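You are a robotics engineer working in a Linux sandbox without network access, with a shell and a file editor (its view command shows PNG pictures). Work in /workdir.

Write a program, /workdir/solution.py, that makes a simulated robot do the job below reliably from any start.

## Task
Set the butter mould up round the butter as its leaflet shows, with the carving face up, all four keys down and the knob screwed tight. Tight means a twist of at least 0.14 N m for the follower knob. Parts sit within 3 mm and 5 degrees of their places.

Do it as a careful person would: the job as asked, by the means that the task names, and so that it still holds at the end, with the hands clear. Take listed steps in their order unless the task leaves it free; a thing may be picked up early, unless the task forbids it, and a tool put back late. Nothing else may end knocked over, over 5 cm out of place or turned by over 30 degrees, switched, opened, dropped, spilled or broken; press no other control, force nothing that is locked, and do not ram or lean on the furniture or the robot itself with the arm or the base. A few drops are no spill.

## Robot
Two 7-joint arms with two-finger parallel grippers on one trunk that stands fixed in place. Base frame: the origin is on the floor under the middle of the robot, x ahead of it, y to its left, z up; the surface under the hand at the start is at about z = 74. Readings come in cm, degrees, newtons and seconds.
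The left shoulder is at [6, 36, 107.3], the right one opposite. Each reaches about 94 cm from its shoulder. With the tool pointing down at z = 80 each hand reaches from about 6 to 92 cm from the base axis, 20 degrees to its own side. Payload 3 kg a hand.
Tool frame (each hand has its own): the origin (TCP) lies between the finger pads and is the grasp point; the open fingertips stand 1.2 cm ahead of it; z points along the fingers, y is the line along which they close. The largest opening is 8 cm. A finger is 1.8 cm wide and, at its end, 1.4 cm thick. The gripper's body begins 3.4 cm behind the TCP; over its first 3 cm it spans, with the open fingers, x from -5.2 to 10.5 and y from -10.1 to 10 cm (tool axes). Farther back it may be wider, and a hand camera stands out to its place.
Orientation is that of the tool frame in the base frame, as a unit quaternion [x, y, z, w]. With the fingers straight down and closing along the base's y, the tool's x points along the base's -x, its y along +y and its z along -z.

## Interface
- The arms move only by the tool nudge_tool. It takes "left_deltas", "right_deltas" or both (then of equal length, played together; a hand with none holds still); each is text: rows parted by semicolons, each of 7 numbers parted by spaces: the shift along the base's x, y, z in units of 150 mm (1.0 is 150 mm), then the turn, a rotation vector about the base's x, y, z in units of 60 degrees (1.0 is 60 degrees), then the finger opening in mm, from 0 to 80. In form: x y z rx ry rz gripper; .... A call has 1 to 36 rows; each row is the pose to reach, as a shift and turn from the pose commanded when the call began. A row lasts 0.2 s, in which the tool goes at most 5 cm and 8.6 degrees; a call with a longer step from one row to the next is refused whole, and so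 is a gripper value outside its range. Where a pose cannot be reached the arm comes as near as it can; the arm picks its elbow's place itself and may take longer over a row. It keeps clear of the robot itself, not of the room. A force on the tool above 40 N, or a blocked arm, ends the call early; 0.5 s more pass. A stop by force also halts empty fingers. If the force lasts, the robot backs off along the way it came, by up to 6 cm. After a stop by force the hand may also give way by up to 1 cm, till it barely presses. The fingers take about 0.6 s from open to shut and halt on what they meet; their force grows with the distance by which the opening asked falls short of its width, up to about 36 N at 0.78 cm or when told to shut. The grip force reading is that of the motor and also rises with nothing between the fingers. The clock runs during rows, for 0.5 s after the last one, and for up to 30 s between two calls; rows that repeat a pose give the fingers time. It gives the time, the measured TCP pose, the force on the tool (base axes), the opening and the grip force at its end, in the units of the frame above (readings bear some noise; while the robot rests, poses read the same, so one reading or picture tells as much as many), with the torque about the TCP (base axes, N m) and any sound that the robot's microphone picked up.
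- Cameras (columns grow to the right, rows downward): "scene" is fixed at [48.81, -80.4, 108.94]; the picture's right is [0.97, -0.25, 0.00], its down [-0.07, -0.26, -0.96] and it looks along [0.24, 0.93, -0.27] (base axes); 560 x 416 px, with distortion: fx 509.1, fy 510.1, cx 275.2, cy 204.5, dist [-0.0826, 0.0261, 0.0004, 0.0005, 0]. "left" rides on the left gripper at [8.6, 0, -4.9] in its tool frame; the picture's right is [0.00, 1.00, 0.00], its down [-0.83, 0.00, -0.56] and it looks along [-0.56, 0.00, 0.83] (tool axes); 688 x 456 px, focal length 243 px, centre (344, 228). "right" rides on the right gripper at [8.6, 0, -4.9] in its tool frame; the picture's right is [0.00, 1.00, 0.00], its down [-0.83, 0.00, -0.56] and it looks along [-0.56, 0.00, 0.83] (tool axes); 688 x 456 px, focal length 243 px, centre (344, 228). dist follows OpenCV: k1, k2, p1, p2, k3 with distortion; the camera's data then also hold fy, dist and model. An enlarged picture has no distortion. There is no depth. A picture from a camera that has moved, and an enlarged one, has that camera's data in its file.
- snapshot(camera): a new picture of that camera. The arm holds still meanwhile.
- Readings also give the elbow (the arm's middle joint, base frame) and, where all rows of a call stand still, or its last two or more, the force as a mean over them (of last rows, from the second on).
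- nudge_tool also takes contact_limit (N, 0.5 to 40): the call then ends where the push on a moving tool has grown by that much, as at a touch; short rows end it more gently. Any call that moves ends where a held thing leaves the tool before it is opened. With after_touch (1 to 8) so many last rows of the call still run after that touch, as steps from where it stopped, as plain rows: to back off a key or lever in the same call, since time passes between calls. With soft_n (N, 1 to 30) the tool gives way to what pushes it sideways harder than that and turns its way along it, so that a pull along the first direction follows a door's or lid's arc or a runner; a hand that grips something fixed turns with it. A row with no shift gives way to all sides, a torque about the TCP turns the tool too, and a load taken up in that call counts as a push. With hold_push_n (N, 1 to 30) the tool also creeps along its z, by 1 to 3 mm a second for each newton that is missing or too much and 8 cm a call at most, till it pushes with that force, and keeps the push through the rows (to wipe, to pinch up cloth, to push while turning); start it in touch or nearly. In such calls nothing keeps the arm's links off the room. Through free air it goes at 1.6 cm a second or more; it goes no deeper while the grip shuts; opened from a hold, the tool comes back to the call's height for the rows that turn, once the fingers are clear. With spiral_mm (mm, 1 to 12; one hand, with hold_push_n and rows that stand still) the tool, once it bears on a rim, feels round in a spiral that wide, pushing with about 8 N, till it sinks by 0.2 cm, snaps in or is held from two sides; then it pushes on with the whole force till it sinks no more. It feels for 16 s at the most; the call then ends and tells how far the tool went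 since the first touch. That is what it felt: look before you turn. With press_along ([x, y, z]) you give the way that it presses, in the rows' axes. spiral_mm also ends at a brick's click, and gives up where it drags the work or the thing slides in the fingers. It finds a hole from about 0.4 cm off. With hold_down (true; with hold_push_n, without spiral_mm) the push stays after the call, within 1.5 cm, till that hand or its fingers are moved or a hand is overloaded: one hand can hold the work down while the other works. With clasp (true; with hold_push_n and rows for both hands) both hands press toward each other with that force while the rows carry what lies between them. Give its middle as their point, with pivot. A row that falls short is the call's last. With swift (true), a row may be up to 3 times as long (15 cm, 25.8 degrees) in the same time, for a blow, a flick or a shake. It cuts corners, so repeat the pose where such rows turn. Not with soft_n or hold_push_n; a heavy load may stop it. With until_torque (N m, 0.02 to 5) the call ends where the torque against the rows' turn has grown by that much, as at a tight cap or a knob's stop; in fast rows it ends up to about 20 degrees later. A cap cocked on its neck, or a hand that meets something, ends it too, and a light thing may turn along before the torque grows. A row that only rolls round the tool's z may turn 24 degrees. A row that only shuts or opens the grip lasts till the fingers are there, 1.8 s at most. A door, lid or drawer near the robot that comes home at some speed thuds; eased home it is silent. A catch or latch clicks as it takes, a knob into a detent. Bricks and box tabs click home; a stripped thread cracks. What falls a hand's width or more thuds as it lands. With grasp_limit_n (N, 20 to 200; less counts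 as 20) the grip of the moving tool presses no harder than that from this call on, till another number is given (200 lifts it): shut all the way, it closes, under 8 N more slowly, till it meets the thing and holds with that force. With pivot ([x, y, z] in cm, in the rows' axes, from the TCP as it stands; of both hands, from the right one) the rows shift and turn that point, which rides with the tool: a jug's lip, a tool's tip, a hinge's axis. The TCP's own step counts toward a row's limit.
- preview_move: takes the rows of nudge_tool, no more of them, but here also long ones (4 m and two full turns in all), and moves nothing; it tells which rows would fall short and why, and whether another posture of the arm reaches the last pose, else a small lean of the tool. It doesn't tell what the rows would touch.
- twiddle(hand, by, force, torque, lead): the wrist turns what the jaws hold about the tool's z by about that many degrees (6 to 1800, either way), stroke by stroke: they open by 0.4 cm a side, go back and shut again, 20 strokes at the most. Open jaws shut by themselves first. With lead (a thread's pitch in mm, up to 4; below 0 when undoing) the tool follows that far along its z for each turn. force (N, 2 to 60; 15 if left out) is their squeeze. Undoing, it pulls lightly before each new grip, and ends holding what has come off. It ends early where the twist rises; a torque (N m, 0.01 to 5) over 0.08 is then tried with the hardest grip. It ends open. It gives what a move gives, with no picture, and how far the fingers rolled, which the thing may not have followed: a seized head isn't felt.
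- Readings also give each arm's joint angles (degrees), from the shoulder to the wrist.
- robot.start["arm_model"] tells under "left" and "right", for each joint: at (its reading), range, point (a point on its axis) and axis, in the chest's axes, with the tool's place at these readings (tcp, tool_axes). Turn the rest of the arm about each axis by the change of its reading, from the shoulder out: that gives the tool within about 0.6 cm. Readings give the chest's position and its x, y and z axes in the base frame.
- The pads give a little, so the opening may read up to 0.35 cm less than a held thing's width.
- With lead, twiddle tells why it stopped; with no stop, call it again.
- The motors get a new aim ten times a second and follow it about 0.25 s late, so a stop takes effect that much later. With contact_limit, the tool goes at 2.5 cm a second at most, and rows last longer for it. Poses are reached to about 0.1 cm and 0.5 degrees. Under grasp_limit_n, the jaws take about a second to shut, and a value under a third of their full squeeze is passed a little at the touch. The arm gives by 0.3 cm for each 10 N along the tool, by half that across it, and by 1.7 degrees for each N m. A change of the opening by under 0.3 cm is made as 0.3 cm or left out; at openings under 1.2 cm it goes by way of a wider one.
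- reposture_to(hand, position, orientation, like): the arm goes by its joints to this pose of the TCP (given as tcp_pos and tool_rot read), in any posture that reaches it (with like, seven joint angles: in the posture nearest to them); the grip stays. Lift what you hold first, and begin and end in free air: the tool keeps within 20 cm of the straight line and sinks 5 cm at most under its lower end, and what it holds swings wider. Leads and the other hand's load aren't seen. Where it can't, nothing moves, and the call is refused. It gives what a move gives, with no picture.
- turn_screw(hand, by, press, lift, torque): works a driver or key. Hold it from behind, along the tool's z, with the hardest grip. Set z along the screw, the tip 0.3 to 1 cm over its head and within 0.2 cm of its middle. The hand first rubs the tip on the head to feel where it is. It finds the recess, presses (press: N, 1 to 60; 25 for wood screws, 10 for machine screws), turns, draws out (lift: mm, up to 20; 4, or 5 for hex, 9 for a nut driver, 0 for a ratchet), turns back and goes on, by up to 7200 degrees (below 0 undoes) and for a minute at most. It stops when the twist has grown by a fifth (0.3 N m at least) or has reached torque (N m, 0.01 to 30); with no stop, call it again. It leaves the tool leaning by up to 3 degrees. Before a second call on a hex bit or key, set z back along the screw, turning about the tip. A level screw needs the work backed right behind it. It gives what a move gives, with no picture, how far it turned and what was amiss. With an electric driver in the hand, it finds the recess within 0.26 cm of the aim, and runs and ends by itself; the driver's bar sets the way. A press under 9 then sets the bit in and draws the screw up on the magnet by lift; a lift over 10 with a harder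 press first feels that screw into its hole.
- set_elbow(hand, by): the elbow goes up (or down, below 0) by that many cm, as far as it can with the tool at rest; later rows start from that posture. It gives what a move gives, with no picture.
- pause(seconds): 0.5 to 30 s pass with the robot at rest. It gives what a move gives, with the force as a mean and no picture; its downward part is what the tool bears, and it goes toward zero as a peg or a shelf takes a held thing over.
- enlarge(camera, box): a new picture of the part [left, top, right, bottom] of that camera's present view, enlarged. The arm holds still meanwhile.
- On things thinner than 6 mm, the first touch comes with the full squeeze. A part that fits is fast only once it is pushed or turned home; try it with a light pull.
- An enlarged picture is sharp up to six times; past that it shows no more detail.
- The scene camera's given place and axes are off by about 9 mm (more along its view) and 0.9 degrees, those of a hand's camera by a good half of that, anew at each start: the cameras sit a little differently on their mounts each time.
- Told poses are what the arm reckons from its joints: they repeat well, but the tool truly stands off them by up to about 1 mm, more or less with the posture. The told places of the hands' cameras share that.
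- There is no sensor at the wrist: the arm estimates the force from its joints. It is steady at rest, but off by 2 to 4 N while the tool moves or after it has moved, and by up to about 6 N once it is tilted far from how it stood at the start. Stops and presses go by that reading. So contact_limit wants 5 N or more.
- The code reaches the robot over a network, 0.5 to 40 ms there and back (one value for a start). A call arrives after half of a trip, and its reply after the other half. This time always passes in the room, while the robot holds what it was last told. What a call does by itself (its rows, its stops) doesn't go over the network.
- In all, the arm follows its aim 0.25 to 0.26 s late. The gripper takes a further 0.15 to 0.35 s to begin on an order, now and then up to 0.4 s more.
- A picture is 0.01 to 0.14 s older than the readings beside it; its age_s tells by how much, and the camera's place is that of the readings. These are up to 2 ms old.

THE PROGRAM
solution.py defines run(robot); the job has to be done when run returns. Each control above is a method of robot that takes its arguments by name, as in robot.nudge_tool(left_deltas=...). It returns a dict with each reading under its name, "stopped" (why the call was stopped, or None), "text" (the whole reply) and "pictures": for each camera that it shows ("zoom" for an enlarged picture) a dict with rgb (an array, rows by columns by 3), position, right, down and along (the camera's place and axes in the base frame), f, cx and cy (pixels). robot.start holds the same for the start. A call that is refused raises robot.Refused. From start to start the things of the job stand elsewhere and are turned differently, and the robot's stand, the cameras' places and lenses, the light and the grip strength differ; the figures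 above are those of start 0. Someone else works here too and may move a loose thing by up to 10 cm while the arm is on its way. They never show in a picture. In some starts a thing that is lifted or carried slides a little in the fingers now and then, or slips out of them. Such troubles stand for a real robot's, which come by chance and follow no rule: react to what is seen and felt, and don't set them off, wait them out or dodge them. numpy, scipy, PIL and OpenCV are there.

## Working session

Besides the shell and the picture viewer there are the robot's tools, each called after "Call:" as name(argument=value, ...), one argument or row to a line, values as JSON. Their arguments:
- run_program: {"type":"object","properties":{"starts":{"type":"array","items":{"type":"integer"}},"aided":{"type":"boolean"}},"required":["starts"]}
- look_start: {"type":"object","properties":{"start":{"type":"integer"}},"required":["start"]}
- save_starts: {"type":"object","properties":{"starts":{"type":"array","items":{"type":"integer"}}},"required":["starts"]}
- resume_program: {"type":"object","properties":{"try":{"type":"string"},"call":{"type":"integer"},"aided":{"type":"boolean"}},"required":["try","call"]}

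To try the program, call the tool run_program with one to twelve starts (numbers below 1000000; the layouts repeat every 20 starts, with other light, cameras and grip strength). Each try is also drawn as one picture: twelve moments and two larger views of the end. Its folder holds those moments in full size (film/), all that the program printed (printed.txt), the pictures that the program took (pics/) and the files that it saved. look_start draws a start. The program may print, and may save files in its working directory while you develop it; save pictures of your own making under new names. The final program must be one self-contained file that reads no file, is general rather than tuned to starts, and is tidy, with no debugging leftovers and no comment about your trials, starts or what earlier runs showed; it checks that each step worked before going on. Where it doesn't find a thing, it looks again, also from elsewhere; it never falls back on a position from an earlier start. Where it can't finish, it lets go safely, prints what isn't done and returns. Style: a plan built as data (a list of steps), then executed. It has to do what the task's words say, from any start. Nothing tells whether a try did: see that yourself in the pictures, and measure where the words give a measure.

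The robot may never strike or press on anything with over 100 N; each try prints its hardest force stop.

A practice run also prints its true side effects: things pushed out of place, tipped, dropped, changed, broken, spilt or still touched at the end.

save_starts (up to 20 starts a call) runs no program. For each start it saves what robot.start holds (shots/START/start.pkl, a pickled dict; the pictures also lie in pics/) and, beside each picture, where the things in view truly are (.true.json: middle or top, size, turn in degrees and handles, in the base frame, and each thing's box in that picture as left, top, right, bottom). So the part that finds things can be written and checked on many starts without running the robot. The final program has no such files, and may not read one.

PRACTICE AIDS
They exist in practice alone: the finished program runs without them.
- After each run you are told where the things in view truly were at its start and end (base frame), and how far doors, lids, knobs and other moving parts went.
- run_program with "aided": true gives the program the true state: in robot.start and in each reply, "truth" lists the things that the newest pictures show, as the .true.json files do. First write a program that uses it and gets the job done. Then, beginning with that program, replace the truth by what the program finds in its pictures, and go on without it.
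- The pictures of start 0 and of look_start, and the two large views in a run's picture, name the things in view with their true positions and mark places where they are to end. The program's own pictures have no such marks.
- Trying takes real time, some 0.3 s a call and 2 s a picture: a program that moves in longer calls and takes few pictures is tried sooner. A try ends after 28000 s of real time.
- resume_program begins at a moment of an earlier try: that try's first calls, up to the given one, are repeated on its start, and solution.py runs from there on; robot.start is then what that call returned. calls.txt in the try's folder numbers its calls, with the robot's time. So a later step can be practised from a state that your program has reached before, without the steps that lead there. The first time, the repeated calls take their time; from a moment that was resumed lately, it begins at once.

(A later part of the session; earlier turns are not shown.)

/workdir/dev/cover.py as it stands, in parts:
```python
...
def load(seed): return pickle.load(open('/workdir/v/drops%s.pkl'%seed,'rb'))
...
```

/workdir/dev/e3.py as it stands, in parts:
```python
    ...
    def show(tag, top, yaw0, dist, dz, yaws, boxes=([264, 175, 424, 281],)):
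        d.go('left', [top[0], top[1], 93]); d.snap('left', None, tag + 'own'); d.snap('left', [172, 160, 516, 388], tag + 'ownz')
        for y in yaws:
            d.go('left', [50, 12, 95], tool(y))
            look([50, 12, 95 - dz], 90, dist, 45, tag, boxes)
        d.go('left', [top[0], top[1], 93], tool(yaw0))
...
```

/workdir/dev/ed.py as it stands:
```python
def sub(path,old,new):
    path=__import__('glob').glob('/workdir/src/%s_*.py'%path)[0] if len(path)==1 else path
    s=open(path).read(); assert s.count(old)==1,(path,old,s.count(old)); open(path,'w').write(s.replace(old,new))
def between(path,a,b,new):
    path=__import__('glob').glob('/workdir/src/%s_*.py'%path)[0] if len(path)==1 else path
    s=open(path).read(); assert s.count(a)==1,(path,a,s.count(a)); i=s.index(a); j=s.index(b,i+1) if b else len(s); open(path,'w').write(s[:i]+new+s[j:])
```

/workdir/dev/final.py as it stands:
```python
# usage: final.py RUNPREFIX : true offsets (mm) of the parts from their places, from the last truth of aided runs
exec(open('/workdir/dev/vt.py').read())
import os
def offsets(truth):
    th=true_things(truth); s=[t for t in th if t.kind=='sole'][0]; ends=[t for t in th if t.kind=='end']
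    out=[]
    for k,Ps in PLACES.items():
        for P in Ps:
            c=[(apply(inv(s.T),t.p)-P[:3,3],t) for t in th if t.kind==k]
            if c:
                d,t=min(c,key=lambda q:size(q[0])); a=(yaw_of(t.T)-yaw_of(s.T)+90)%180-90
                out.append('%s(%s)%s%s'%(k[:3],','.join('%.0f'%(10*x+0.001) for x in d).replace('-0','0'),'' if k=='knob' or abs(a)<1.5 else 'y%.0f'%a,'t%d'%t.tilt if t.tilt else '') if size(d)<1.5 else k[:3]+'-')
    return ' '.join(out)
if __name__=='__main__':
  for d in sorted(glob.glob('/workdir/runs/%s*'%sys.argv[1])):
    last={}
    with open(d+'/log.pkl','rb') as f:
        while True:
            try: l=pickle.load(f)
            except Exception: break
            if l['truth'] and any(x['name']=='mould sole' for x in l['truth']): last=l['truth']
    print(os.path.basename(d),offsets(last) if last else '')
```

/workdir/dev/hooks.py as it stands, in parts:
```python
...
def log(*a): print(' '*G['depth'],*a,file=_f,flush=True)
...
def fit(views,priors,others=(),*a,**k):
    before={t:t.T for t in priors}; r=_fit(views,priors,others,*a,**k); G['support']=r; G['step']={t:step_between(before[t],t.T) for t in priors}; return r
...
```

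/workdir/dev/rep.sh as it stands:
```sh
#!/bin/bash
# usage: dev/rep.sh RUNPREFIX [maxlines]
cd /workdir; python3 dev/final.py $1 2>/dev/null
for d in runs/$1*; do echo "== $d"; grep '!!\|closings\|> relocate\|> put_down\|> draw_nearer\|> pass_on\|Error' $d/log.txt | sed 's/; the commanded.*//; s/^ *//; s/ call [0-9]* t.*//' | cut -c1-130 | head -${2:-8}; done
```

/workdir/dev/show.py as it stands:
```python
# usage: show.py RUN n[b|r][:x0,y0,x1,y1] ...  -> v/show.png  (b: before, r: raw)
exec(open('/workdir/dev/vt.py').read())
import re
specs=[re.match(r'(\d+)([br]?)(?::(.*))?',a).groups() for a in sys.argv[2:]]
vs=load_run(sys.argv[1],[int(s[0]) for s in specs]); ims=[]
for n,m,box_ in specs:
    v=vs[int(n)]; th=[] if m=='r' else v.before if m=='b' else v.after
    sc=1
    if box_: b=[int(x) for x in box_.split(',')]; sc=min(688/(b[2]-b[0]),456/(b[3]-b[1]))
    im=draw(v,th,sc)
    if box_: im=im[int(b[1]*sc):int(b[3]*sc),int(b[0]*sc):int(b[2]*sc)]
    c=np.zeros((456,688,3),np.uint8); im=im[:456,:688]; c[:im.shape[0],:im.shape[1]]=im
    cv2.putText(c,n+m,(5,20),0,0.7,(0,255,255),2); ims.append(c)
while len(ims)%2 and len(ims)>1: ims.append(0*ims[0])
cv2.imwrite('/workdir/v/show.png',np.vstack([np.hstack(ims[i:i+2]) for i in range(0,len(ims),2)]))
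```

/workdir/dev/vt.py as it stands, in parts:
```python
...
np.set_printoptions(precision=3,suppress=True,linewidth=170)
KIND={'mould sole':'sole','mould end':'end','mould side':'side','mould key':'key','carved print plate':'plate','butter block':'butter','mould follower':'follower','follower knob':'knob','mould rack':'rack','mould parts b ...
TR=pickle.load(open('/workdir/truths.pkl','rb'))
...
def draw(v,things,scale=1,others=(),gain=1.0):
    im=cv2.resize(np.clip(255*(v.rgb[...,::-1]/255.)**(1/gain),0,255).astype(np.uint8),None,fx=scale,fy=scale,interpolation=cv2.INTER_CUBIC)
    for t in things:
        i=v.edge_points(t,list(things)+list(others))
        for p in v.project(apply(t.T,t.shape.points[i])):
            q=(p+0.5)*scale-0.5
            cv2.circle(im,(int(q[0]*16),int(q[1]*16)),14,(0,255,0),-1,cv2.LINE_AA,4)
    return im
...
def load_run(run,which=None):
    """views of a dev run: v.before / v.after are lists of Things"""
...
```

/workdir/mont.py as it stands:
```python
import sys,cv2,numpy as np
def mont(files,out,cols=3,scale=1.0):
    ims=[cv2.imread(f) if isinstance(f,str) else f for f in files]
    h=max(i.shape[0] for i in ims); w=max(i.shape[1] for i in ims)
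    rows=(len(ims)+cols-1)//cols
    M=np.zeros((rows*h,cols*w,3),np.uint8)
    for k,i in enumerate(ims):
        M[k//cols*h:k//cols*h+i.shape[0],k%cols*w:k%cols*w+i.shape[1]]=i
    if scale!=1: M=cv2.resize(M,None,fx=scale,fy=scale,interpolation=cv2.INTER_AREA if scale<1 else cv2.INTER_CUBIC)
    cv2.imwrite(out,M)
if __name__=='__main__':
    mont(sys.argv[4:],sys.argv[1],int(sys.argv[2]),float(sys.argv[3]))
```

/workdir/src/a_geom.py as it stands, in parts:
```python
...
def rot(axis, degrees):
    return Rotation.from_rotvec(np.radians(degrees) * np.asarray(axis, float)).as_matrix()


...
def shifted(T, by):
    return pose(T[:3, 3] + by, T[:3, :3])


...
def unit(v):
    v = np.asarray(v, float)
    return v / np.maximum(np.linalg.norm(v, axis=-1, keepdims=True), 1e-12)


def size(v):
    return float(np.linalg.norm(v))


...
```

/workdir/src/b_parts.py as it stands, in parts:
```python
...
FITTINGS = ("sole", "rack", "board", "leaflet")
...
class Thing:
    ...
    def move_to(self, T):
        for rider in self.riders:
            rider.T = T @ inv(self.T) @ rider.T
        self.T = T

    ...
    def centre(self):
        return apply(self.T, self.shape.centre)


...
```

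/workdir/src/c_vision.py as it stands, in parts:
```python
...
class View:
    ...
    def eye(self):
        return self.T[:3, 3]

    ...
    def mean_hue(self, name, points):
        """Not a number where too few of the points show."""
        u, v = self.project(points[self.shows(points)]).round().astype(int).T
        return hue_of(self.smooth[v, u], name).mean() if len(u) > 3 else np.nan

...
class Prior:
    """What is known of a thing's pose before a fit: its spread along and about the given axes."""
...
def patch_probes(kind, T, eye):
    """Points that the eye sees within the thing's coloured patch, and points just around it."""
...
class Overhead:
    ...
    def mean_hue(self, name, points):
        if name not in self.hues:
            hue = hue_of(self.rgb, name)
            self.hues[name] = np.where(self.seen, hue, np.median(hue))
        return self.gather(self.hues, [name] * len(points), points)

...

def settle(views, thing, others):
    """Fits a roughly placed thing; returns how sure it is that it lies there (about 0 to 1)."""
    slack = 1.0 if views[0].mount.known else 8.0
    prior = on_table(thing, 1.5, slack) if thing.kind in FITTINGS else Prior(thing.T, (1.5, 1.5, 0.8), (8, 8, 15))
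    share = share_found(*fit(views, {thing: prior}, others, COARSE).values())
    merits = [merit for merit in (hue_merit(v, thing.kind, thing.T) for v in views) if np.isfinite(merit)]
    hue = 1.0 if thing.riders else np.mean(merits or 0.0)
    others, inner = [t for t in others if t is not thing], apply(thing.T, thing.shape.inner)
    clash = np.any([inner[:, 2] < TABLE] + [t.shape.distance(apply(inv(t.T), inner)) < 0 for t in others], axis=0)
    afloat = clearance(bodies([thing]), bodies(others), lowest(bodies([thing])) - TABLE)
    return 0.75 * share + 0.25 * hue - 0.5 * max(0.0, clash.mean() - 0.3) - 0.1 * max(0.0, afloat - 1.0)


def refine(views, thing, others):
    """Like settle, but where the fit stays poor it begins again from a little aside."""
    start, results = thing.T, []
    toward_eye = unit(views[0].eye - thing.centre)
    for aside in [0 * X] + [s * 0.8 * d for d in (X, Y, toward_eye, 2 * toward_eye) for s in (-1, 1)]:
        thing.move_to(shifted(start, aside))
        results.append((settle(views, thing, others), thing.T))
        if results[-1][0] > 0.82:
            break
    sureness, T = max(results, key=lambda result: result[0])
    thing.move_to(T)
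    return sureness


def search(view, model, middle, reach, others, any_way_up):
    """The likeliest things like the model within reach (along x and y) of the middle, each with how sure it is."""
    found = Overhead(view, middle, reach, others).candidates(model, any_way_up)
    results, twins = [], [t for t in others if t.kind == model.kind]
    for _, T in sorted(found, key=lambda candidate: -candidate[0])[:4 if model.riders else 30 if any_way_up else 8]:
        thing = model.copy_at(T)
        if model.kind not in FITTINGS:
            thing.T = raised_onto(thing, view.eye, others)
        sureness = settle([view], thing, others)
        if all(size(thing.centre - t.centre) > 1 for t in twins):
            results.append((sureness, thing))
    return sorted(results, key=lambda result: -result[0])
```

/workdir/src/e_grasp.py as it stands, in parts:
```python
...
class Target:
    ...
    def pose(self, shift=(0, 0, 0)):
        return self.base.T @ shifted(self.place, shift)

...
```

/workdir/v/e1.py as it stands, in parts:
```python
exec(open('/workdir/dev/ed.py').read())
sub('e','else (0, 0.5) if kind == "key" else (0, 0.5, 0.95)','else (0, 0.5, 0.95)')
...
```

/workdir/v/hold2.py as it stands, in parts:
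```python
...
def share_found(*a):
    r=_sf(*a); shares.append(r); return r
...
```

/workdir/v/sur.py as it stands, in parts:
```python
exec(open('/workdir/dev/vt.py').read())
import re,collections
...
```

```bash
cd /workdir; export OMP_NUM_THREADS=1; dev/rep.sh 069 0 | grep -v "^=="; awk '/> fit_part key 3/{p=1} p' runs/069_start175/log.txt | grep -v "confirm.*sole\|misfit\|> inspect\|> recover" | cut -c1-175 | head -32
```

```text
069_start161 end(0,0,0) end(0,1,0) pla(0,1,0) but- sid- sid- key- key- key- key- fol- kno-
069_start169 end- end- pla- but- sid- sid- key- key- key- key- fol- kno-
069_start170 end(0,0,0) end(1,0,0) pla(1,0,0) but(2,0,0) sid(0,-1,0) sid(1,1,0) key(1,0,0) key(0,0,0) key(1,0,0) key(0,0,0) fol(0,0,0) kno(0,0,0)
069_start171 end(0,1,0) end(0,-1,0) pla(0,-1,0) but(0,-1,0) sid(0,-2,0) sid(0,1,0) key(1,0,0) key(1,1,0) key(0,-2,0) key(1,0,0) fol(1,0,0)y2 kno(1,0,0)
069_start173 end(0,0,0) end(0,-1,0) pla(1,0,0) but(0,-1,0) sid(0,-2,0) sid(0,1,0) key(0,0,0) key(1,0,0) key(0,-1,0) key(1,-1,0) fol(0,0,0) kno(0,0,0)
069_start175 end(-1,-1,0)t2 end(-1,0,0)t1 pla(-1,-1,0) but(0,-1,0) sid(0,0,0) sid(-3,0,0) key- key(-2,0,0)t2 key(-1,1,0)t1 key(-2,1,0)t1 fol- kno-
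069_start176 end(0,0,0) end(1,0,0) pla(0,0,0) but(0,0,0) sid(1,-1,0) sid(0,1,0) key(0,-1,0) key(0,1,0) key(0,-1,0) key(1,0,0) fol(1,0,0)y2 kno(1,0,0)
069_start178 end(0,0,0) end(0,-2,0) pla(0,0,0) but(0,1,0) sid(0,-2,0) sid(1,1,0) key(-1,0,0) key(1,1,0) key(0,-2,0) key(1,0,0) fol(1,0,0) kno(1,0,0)
 > fit_part key 3 call 309 t 543.6
  choose_pick key@[66.86 23.1  77.18]/-92/t0 [left,G(p[0.  0.  5.4] z[ 0.  0. -1.] y[1. 0. 0.] w2.2 r0 o4.800000000000001)] J[  53.91    0.18   33.84 -169.88] 
  confirm v104 True key@[66.87 23.06 77.19]/-93/t1 step[-0.01  0.01  0.01  0.01  0.    0.  ] rac 18/18 key 50/58 true[ 0.03 -0.06  0.01] 
  confirm v105 True key@[66.85 23.04 77.2 ]/-93/t0 step[-0.01 -0.04  0.01 -0.    0.   -0.01] rac 14/14 key 54/59 true[ 0.05 -0.04  0.  ] 
  grip left 0.00 gap 2.15 N 22.5
  measure_hold v106 tcp[0.01 0.07 5.36] lean[-0.   -0.01 -1.  ] key 53/54 true[ 0.03 -0.05  0.01] 
     * left [63.89 14.56 92.1 ] F [-0.1, 0.2, 0.0] gap 0.0 16.1 ['stopped in row 7 (left hand): the held thing left the tool']
  !! fit_part the left hand stopped in row 7 (left hand): the held thing left the tool; the commanded pose is now the measured one
  grip left 0.00 gap 0.00 N 15.7
   examine [v107,v108] sole@[67.23  3.62 75.41]/176/t0 sol 223/277 end 177/220 end 179/224 pla 5/7 but 82/87 sid 244/289 sid 212/257 key 87/108 key 52/55 key 72/96 true[-0.03 
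 > fit_part key 3 call 326 t 576.0
  > relocate key@[63.86 14.53 76.8 ]/-61/t1 call 330 t 584.9
   best_in key 0.62 key@[65.27 13.55 76.98]/162/t8 
   best_in key 0.59 key@[66.61 14.69 76.97]/-62/t66 (26s)
   best_in key 0.73 key@[66.69 14.64 76.92]/158/t85 (4s)
   best_in key 0.71 key@[66.48 14.7  77.13]/170/t85 
   best_in key 0.71 key@[66.48 14.66 76.99]/131/t70 (28s)
   best_in key 0.67 key@[72.61 18.08 76.79]/52/t79 (3s)
   best_in key 0.66 key@[66.56 14.53 76.44]/124/t71 (28s)
   best_in key 0.69 key@[ 90.3  -10.97  76.31]/48/t81 (5s)
   best_in key 0.55 key@[94.17 -5.54 82.43]/38/t86 
   best_in key 0.71 key@[92.4  -8.11 78.82]/-29/t78 (28s)
   !! relocate the key cannot be found
  grip right 8.00 gap 8.00 N 0.1
   examine [v131,v132] sole@[67.2   3.73 75.26]/176/t0 sol 203/279 end 174/220 end 170/222 pla 0/8 but 82/87 sid 241/290 sid 212/258 key 88/105 key 53/55 key 80/95 true[-0.   
 > fit_part key 3 call 379 t 806.2
  > relocate key@[63.86 14.53 76.8 ]/-61/t1 call 383 t 815.9
   best_in key 0.76 key@[58.74 14.19 75.94]/176/t6 
   best_in key 0.66 key@[66.4  14.81 76.81]/159/t86 (24s)
   best_in key 0.73 key@[66.74 14.69 76.87]/144/t82 (4s)
   best_in key 0.69 key@[66.43 14.79 76.71]/175/t87 
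   best_in key 0.70 key@[66.4  14.9  76.94]/145/t76 (28s)
```

```bash
cd /workdir; export OMP_NUM_THREADS=1; python3 dev/show.py 069_start175 109r 111r:220,100,470,266 113r 114r
```

```text
(no output)
```

View /workdir/v/show.png

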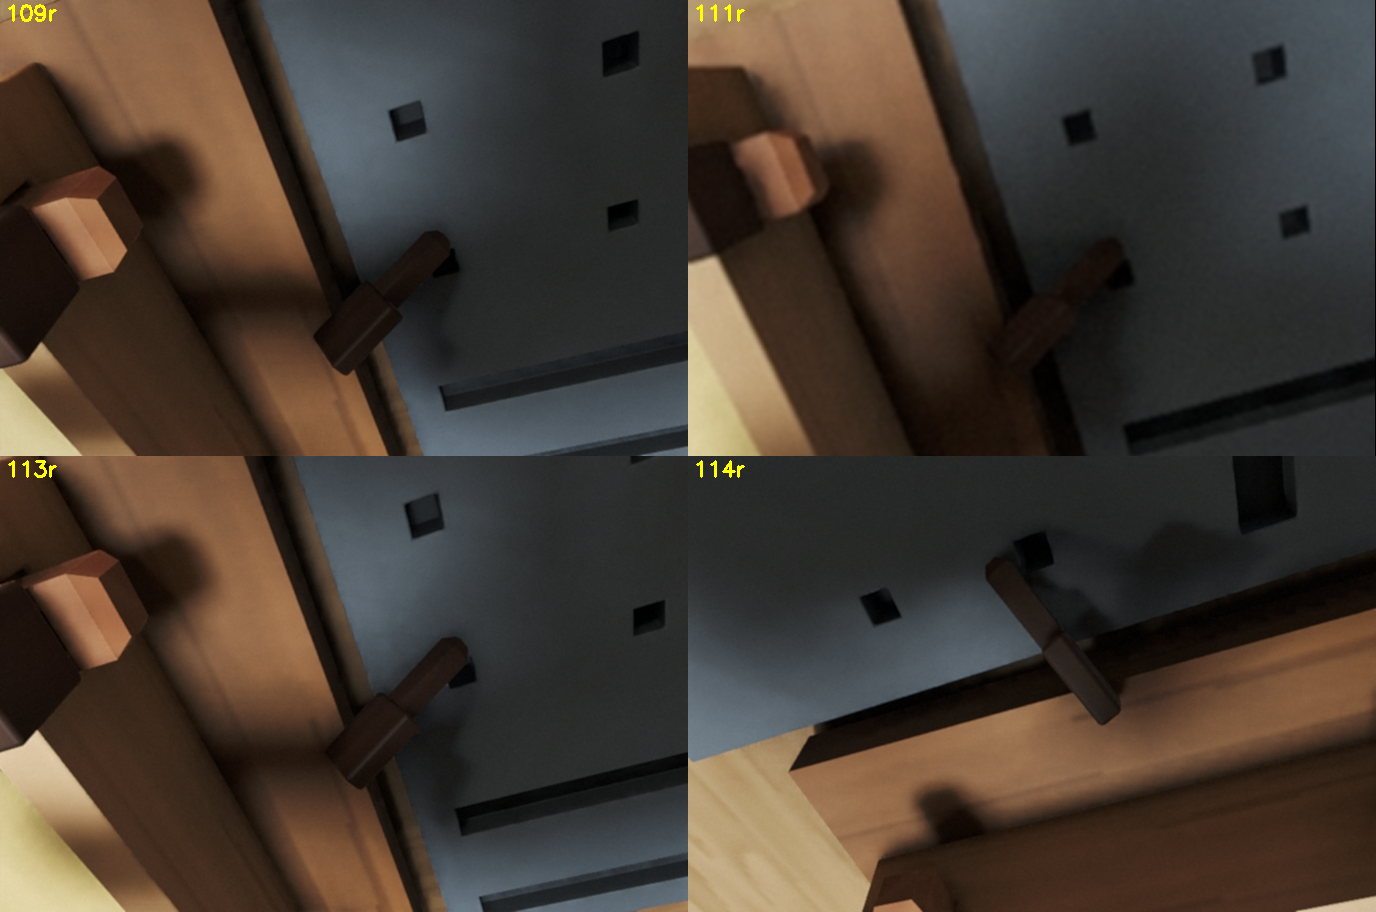

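```bash
cd /workdir; export OMP_NUM_THREADS=1 OPENBLAS_NUM_THREADS=1; cat > v/t.py <<'E'
exec(open('/workdir/dev/vt.py').read())
vs=load_run('069_start175',[111,112,113,114]); things=vs[113].before
key=min((t for t in things if t.kind=='key'),key=lambda t:size(t.centre-[66.4,14.8,77.1])); others=[t for t in things if t is not key]
print([t for t in vs[113].log['truth'] if t['name']=='mould key'][0], key.centre)
views=[vs[113],vs[114]]; best=[]
for yaw in range(0,360,15):
  for roll in (0,45,90,135):
    R=rot(Z,yaw)@rot(Y,78)@rot(Z,roll); T=pose(np.array([66.4,14.8,77.1])-R@key.shape.centre,R); key.T=T
    s=settle(views,key,others); best.append((s,yaw,roll,key.T))
best.sort(key=lambda b:-b[0])
for s,yaw,roll,T in best[:5]:
    key.T=T; sh=share_found(*fit(views,{key:Prior(T,.01,.01)},others,(0.05,)).values())
    hs={}
    for n in ('dark','red','blue'):
        hs[n]=[round(float(v.mean_hue(n,patch_probes('key',T,v.eye)[0])-v.mean_hue(n,patch_probes('key',T,v.eye)[1])),2) for v in views]
    print('%.2f'%s,yaw,roll,key.centre,key.T[:3,2],key.T[:3,1],'share %.2f'%sh,hs)
key.T=best[0][3]
cv2.imwrite('v/show.png',np.hstack([draw(v,[key],1,others,2.0) for v in views]))
E
python3 v/t.py
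```

```text
{'name': 'mould key', 'centre': [66.4, 14.8, 77.1], 'size': [2.2, 0.8, 5.6], 'yaw': -94.0, 'tilt': 69, 'foot_top_z': [75.0, 79.2]} [65.27  13.549 76.979]
0.70 285 0 [66.412 14.901 77.144] [ 0.352 -0.865  0.358] [ 0.936  0.315 -0.16 ] share 0.80 {'dark': [0.42, 0.05], 'red': [0.12, 0.01], 'blue': [-0.09, -0.05]}
0.70 300 0 [66.408 14.902 77.149] [ 0.352 -0.865  0.357] [ 0.936  0.314 -0.161] share 0.81 {'dark': [0.42, 0.05], 'red': [0.12, 0.01], 'blue': [-0.09, -0.05]}
0.61 300 45 [66.569 14.891 76.963] [ 0.459 -0.868  0.19 ] [0.396 0.391 0.831] share 0.48 {'dark': [0.42, 0.79], 'red': [0.12, 0.03], 'blue': [-0.11, -0.09]}
0.59 315 45 [66.575 14.894 76.961] [ 0.46  -0.866  0.195] [0.398 0.398 0.827] share 0.48 {'dark': [0.43, 0.78], 'red': [0.12, 0.04], 'blue': [-0.11, -0.08]}
0.58 285 90 [66.418 14.834 77.089] [ 0.352 -0.887  0.297] [0.059 0.338 0.939] share 0.50 {'dark': [0.44, 0.4], 'red': [0.1, 0.05], 'blue': [-0.11, -0.1]}
```

View /workdir/v/show.png

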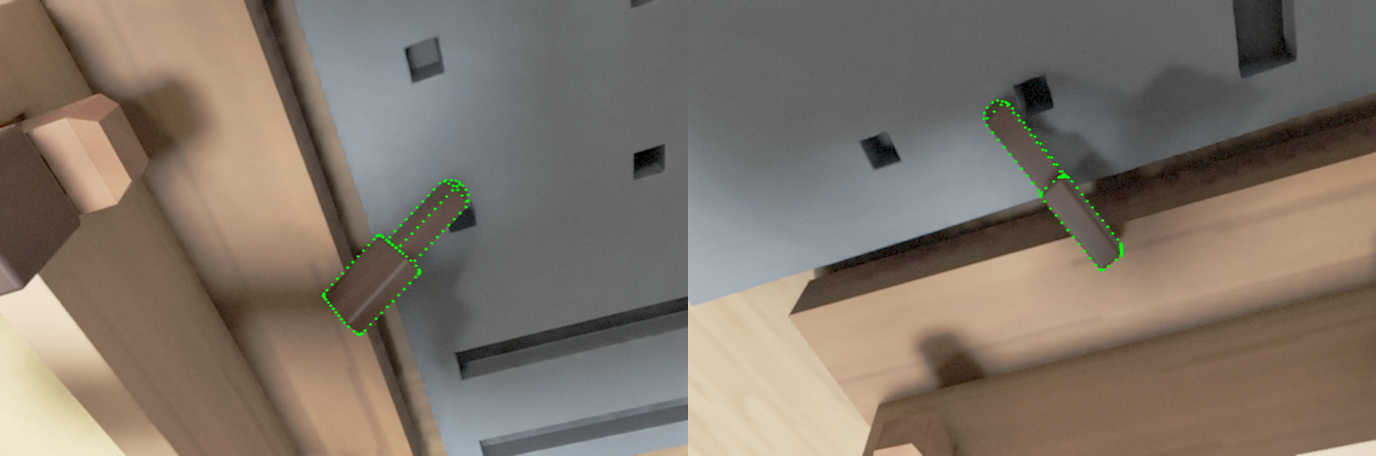

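```bash
cd /workdir; export OMP_NUM_THREADS=1 OPENBLAS_NUM_THREADS=1; python3 - <<'E'
exec(open('/workdir/dev/ed.py').read())
sub('c','''def settle(views, thing, others):
    """Fits a roughly placed thing; returns how sure it is that it lies there (about 0 to 1)."""''','''def settle(views, thing, others, close=False):
    """Fits a roughly placed thing; returns how sure it is that it lies there (about 0 to 1).

    In close views its edges tell enough, so that a hue that hardly stands out does not count against it.
    """''')
sub('c','''    others, inner = [t for t''','''    hue = max(hue, share) if close and hue > 0 else hue
    others, inner = [t for t''')
between('c','def refine(','def search(','''def refine(views, thing, others):
    """Like settle, but where the fit stays poor it begins again from a little aside, or rolled about its length."""
    toward_eye, length = unit(views[0].eye - thing.centre), np.eye(3)[np.argmax(thing.shape.half)]
    changes = [(0 * X, 0)] + [(s * 0.8 * d, 0) for d in (X, Y, toward_eye, 2 * toward_eye) for s in (-1, 1)]
    changes += [(0 * X, roll) for roll in (90, 30, -30, 60, -60) if thing.kind not in FITTINGS]
    sureness, best = -np.inf, thing.T
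    for _ in range(2):
        start = best
        for aside, roll in changes:
            if sureness < 0.82:
                thing.move_to(shifted(start, aside) @ pose(thing.shape.centre, rot(length, roll)) @ pose(-thing.shape.centre))
                sureness, best = max((sureness, best), (settle(views, thing, others, True), thing.T), key=lambda result: result[0])
    thing.move_to(best)
    return sureness


''')
E
cat > v/t.py <<'E'
exec(open('/workdir/dev/vt.py').read())
vs=load_run('069_start175',range(111,160))
import re
for n in sorted(vs)[:-1]:
    v=vs[n]
    if v.f>300 and vs[n+1].f>300 and (n-1 not in vs or vs[n-1].f<300):
        things=v.before; key=min((t for t in things if t.kind=='key'),key=lambda t:size(t.centre-v.eye-20*v.T[:3,2])); c=key.centre; t0=time.time()
        if key.centre[2]>80: continue
        s=refine([v,vs[n+1]],key,things); print(n,c,'%.2f'%s,key.centre,key.T[:3,1],'%.0fs'%(time.time()-t0))
E
python3 v/t.py; awk '/> fit_part butter/{p=1} p' runs/069_start161/log.txt | grep -v "confirm.*sole\|misfit\|> inspect\|> recover\|examine.*sole" | cut -c1-200 | head -24
```

```text
113 [65.27  13.549 76.979] 0.62 [64.799 13.69  75.415] [ 0.058  0.989 -0.135] 5s
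119 [66.48  14.701 77.129] 0.59 [66.922 14.856 76.452] [0.652 0.408 0.64 ] 5s
123 [72.615 18.085 76.791] 0.46 [72.786 17.847 75.733] [ 0.899 -0.042 -0.437] 4s
137 [58.738 14.194 75.94 ] 0.74 [58.934 14.023 75.045] [ 0.037  0.986 -0.16 ] 4s
143 [66.434 14.785 76.713] 0.56 [66.449 14.85  76.89 ] [ 0.923  0.289 -0.254] 5s
147 [77.768 18.29  76.752] 0.45 [78.476 18.322 76.546] [ 0.807 -0.043  0.589] 5s
158 [62.426 13.888 76.595] 0.75 [63.345 13.849 75.425] [ 0.054  0.981 -0.184] 3s
 > fit_part butter 0 call 96 t 194.5
  examine [v34,v35] butter@[ 88.26 -29.43  76.68]/90/t14 but 165/172 true[ 0.04 -0.07  0.02] 
  choose_pick butter@[ 88.26 -29.43  76.68]/90/t14 [right,G(p[0.   0.   3.25] z[ 0.  0. -1.] y[0. 1. 0.] w5.4 r24 o8.0)] J[ 70.93   1.18  50.23 -84.69] 
  > draw_nearer butter@[ 88.26 -29.43  76.68]/90/t14 call 100 t 201.5
      * right [ 92.26 -29.49  79.54] F [0.0, -0.3, -0.3] gap 4.37 0.5 ['stopped in row 13 (right hand): touch']
      * right [ 92.3  -29.49  79.52] F [2.1, 0.1, -0.7] gap 4.37 0.1 ['stopped in row 3 (right hand): touch']
  > relocate butter@[ 88.26 -29.43  76.68]/90/t14 call 109 t 220.8
   best_in butter 0.96 butter@[ 90.   -35.76  76.03]/89/t1 
  examine [v40,v41] butter@[ 89.96 -35.74  76.06]/89/t0 but 147/172 true[ 0.14 -0.16  0.04] (4s)
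  choose_pick butter@[ 89.96 -35.74  76.06]/89/t0 [right,G(p[0.  0.  2.8] z[ 0.  0. -1.] y[0. 1. 0.] w5.4 r16 o6.7999999999999785)] J[ 70.89   0.39  42.3  -88.45] 
  > draw_nearer butter@[ 89.96 -35.74  76.06]/89/t0 call 117 t 238.4
  confirm v42 True butter@[ 89.97 -35.74  76.07]/89/t0 step[ 0.01  0.    0.01 -0.01  0.07 -0.05] but 228/257 true[ 0.13 -0.16  0.03] 
  confirm v43 True butter@[ 89.97 -35.75  76.08]/89/t0 step[-0.   -0.01  0.01  0.01  0.05  0.05] but 222/257 true[ 0.13 -0.15  0.02] 
     * right [ 89.5  -35.71  77.67] F [1.2, 1.0, 0.4] gap 6.77 0.1 ['stopped in row 9 (right hand): touch']
     * right [ 89.6  -35.79  77.67] F [2.6, 1.4, 0.4] gap 6.77 0.1 ['stopped in row 2 (right hand): touch']
  !! fit_part the fingers met something at the butter
  grip right 6.80 gap 6.77 N 0.3
 > fit_part butter 0 call 131 t 262.5
  examine [v46,v47] butter@[ 90.   -35.74  76.13]/89/t0 but 146/172 true[ 0.1  -0.16 -0.03] 
  choose_pick butter@[ 90.   -35.74  76.13]/89/t0 [right,G(p[0.  0.  2.8] z[ 0.  0. -1.] y[0. 1. 0.] w5.4 r16 o6.7999999999999785)] J[ 70.86   0.63  42.04 -88.25] 
  > draw_nearer butter@[ 90.   -35.74  76.13]/89/t0 call 135 t 271.0
  confirm v48 True butter@[ 89.99 -35.74  76.13]/89/t0 step[-0.01 -0.   -0.   -0.05  0.16 -0.05] but 226/257 true[ 0.11 -0.16 -0.03] 
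  confirm v49 True butter@[ 90.   -35.74  76.13]/89/t0 step[ 0.   -0.   -0.    0.13  0.12  0.06] but 220/257 true[ 0.1  -0.16 -0.03] 
     * right [ 89.56 -35.81  77.67] F [1.2, -0.7, -2.3] gap 6.77 0.1 ['stopped in row 11 (right hand): touch']
```

```bash
cd /workdir; export OMP_NUM_THREADS=1 OPENBLAS_NUM_THREADS=1; cat > v/moves.py <<'E'
import pickle,glob,numpy as np,sys
seen=set()
for d in sorted(glob.glob('/workdir/runs/0[5-9][0-9]_*')):
    try: f=open(d+'/log.pkl','rb')
    except FileNotFoundError: continue
    last={}; touched=set(); n=0
    while True:
        try: l=pickle.load(f)
        except Exception: break
        if not isinstance(l,dict) or not l.get('truth'): continue
        n+=1
        if l.get('held') is not None: touched.add(l['before'][l['held']][0])
        for t in l['truth']:
            k=t['name']
            if k in('mould end','mould side','mould key','striped shirt') or 'centre' not in t: continue
            c=np.array(t['centre'])
            if k in last and not any(w in k.replace('follower knob','knob') for w in touched):
                dd=c-last[k][0]
                if np.linalg.norm(dd)>2.5 and (d[-3:],k) not in seen and (k!='mould sole' or dd[0]>-3 or l['tag']<9):
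                    print(d.split('/')[-1],'v%d'%l['tag'],k,last[k][0],'by',dd.round(1),'turn',(t['yaw']-last[k][1]+180)%360-180); seen.add((d[-3:],k))
            last[k]=(c,t['yaw'])
E
python3 v/moves.py
```

```text
053_start92 v38 butter block [ 87.7 -33.   77.4] by [-8.1 -3.6 -0.3] turn 0.0
053_start96 v9 mould sole [72.2 -6.3 75.4] by [6.6 0.4 0. ] turn -1.0
063_start101 v38 butter block [ 88.3 -29.5  76.7] by [-8.2  0.   0.7] turn 0.0
063_start103 v9 mould sole [64.2 -6.3 75.4] by [-2.7  1.   0. ] turn 0.0
063_start42 v59 butter block [ 87.9 -25.2  76.8] by [-8.3 -0.2  0.6] turn 0.0
064_start106 v52 butter block [ 82.7 -27.5  76.7] by [-3.6  0.2  0.7] turn -1.0
064_start121 v59 butter block [ 88.3 -29.5  76.7] by [-8.2  0.   0.7] turn 0.0
065_start126 v38 butter block [ 82.7 -27.4  76.7] by [-4.   0.1  0.7] turn 0.0
065_start141 v38 butter block [ 88.3 -29.5  76.7] by [-8.2  0.1  0.7] turn 0.0
067_start146 v56 butter block [ 82.7 -27.5  76.7] by [-3.8  0.2  0.7] turn 1.0
068_start162 v36 butter block [ 87.9 -25.2  76.8] by [-8.5 -0.2  0.6] turn 0.0
069_start161 v36 butter block [ 88.3 -29.5  76.7] by [ 1.8 -6.4 -0.6] turn -1.0
069_start169 v9 mould sole [76.8 -2.7 75.4] by [9.5 1.4 0. ] turn -3.0
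069_start171 v36 butter block [ 88.5 -35.9  77.4] by [-6.   6.3  0. ] turn 0.0
069_start175 v48 butter block [ 82.1 -37.4  76.8] by [-5.9 -6.  -0.7] turn 0.0
069_start176 v102 mould follower [ 54.9 -33.5  76.6] by [-6.4 -2.6 -1. ] turn 4.0
```

```bash
cd /workdir && ls && wc src/*.py
```

```text
__pycache__
dev
leaflets.pkl
mont.py
pics
runs
shots
solution.py
src
src_ctx9_start
start0
tab.py
truths.pkl
v
  226  1073  8274 src/a_geom.py
  174  1003  7295 src/b_parts.py
  359  2530 19670 src/c_vision.py
  224  1256 10373 src/d_arm.py
  266  2217 15881 src/e_grasp.py
  211  1239 10520 src/f_bench.py
  443  2557 24102 src/g_job.py
   38   156  1457 src/h_run.py
 1941 12031 97572 total
```

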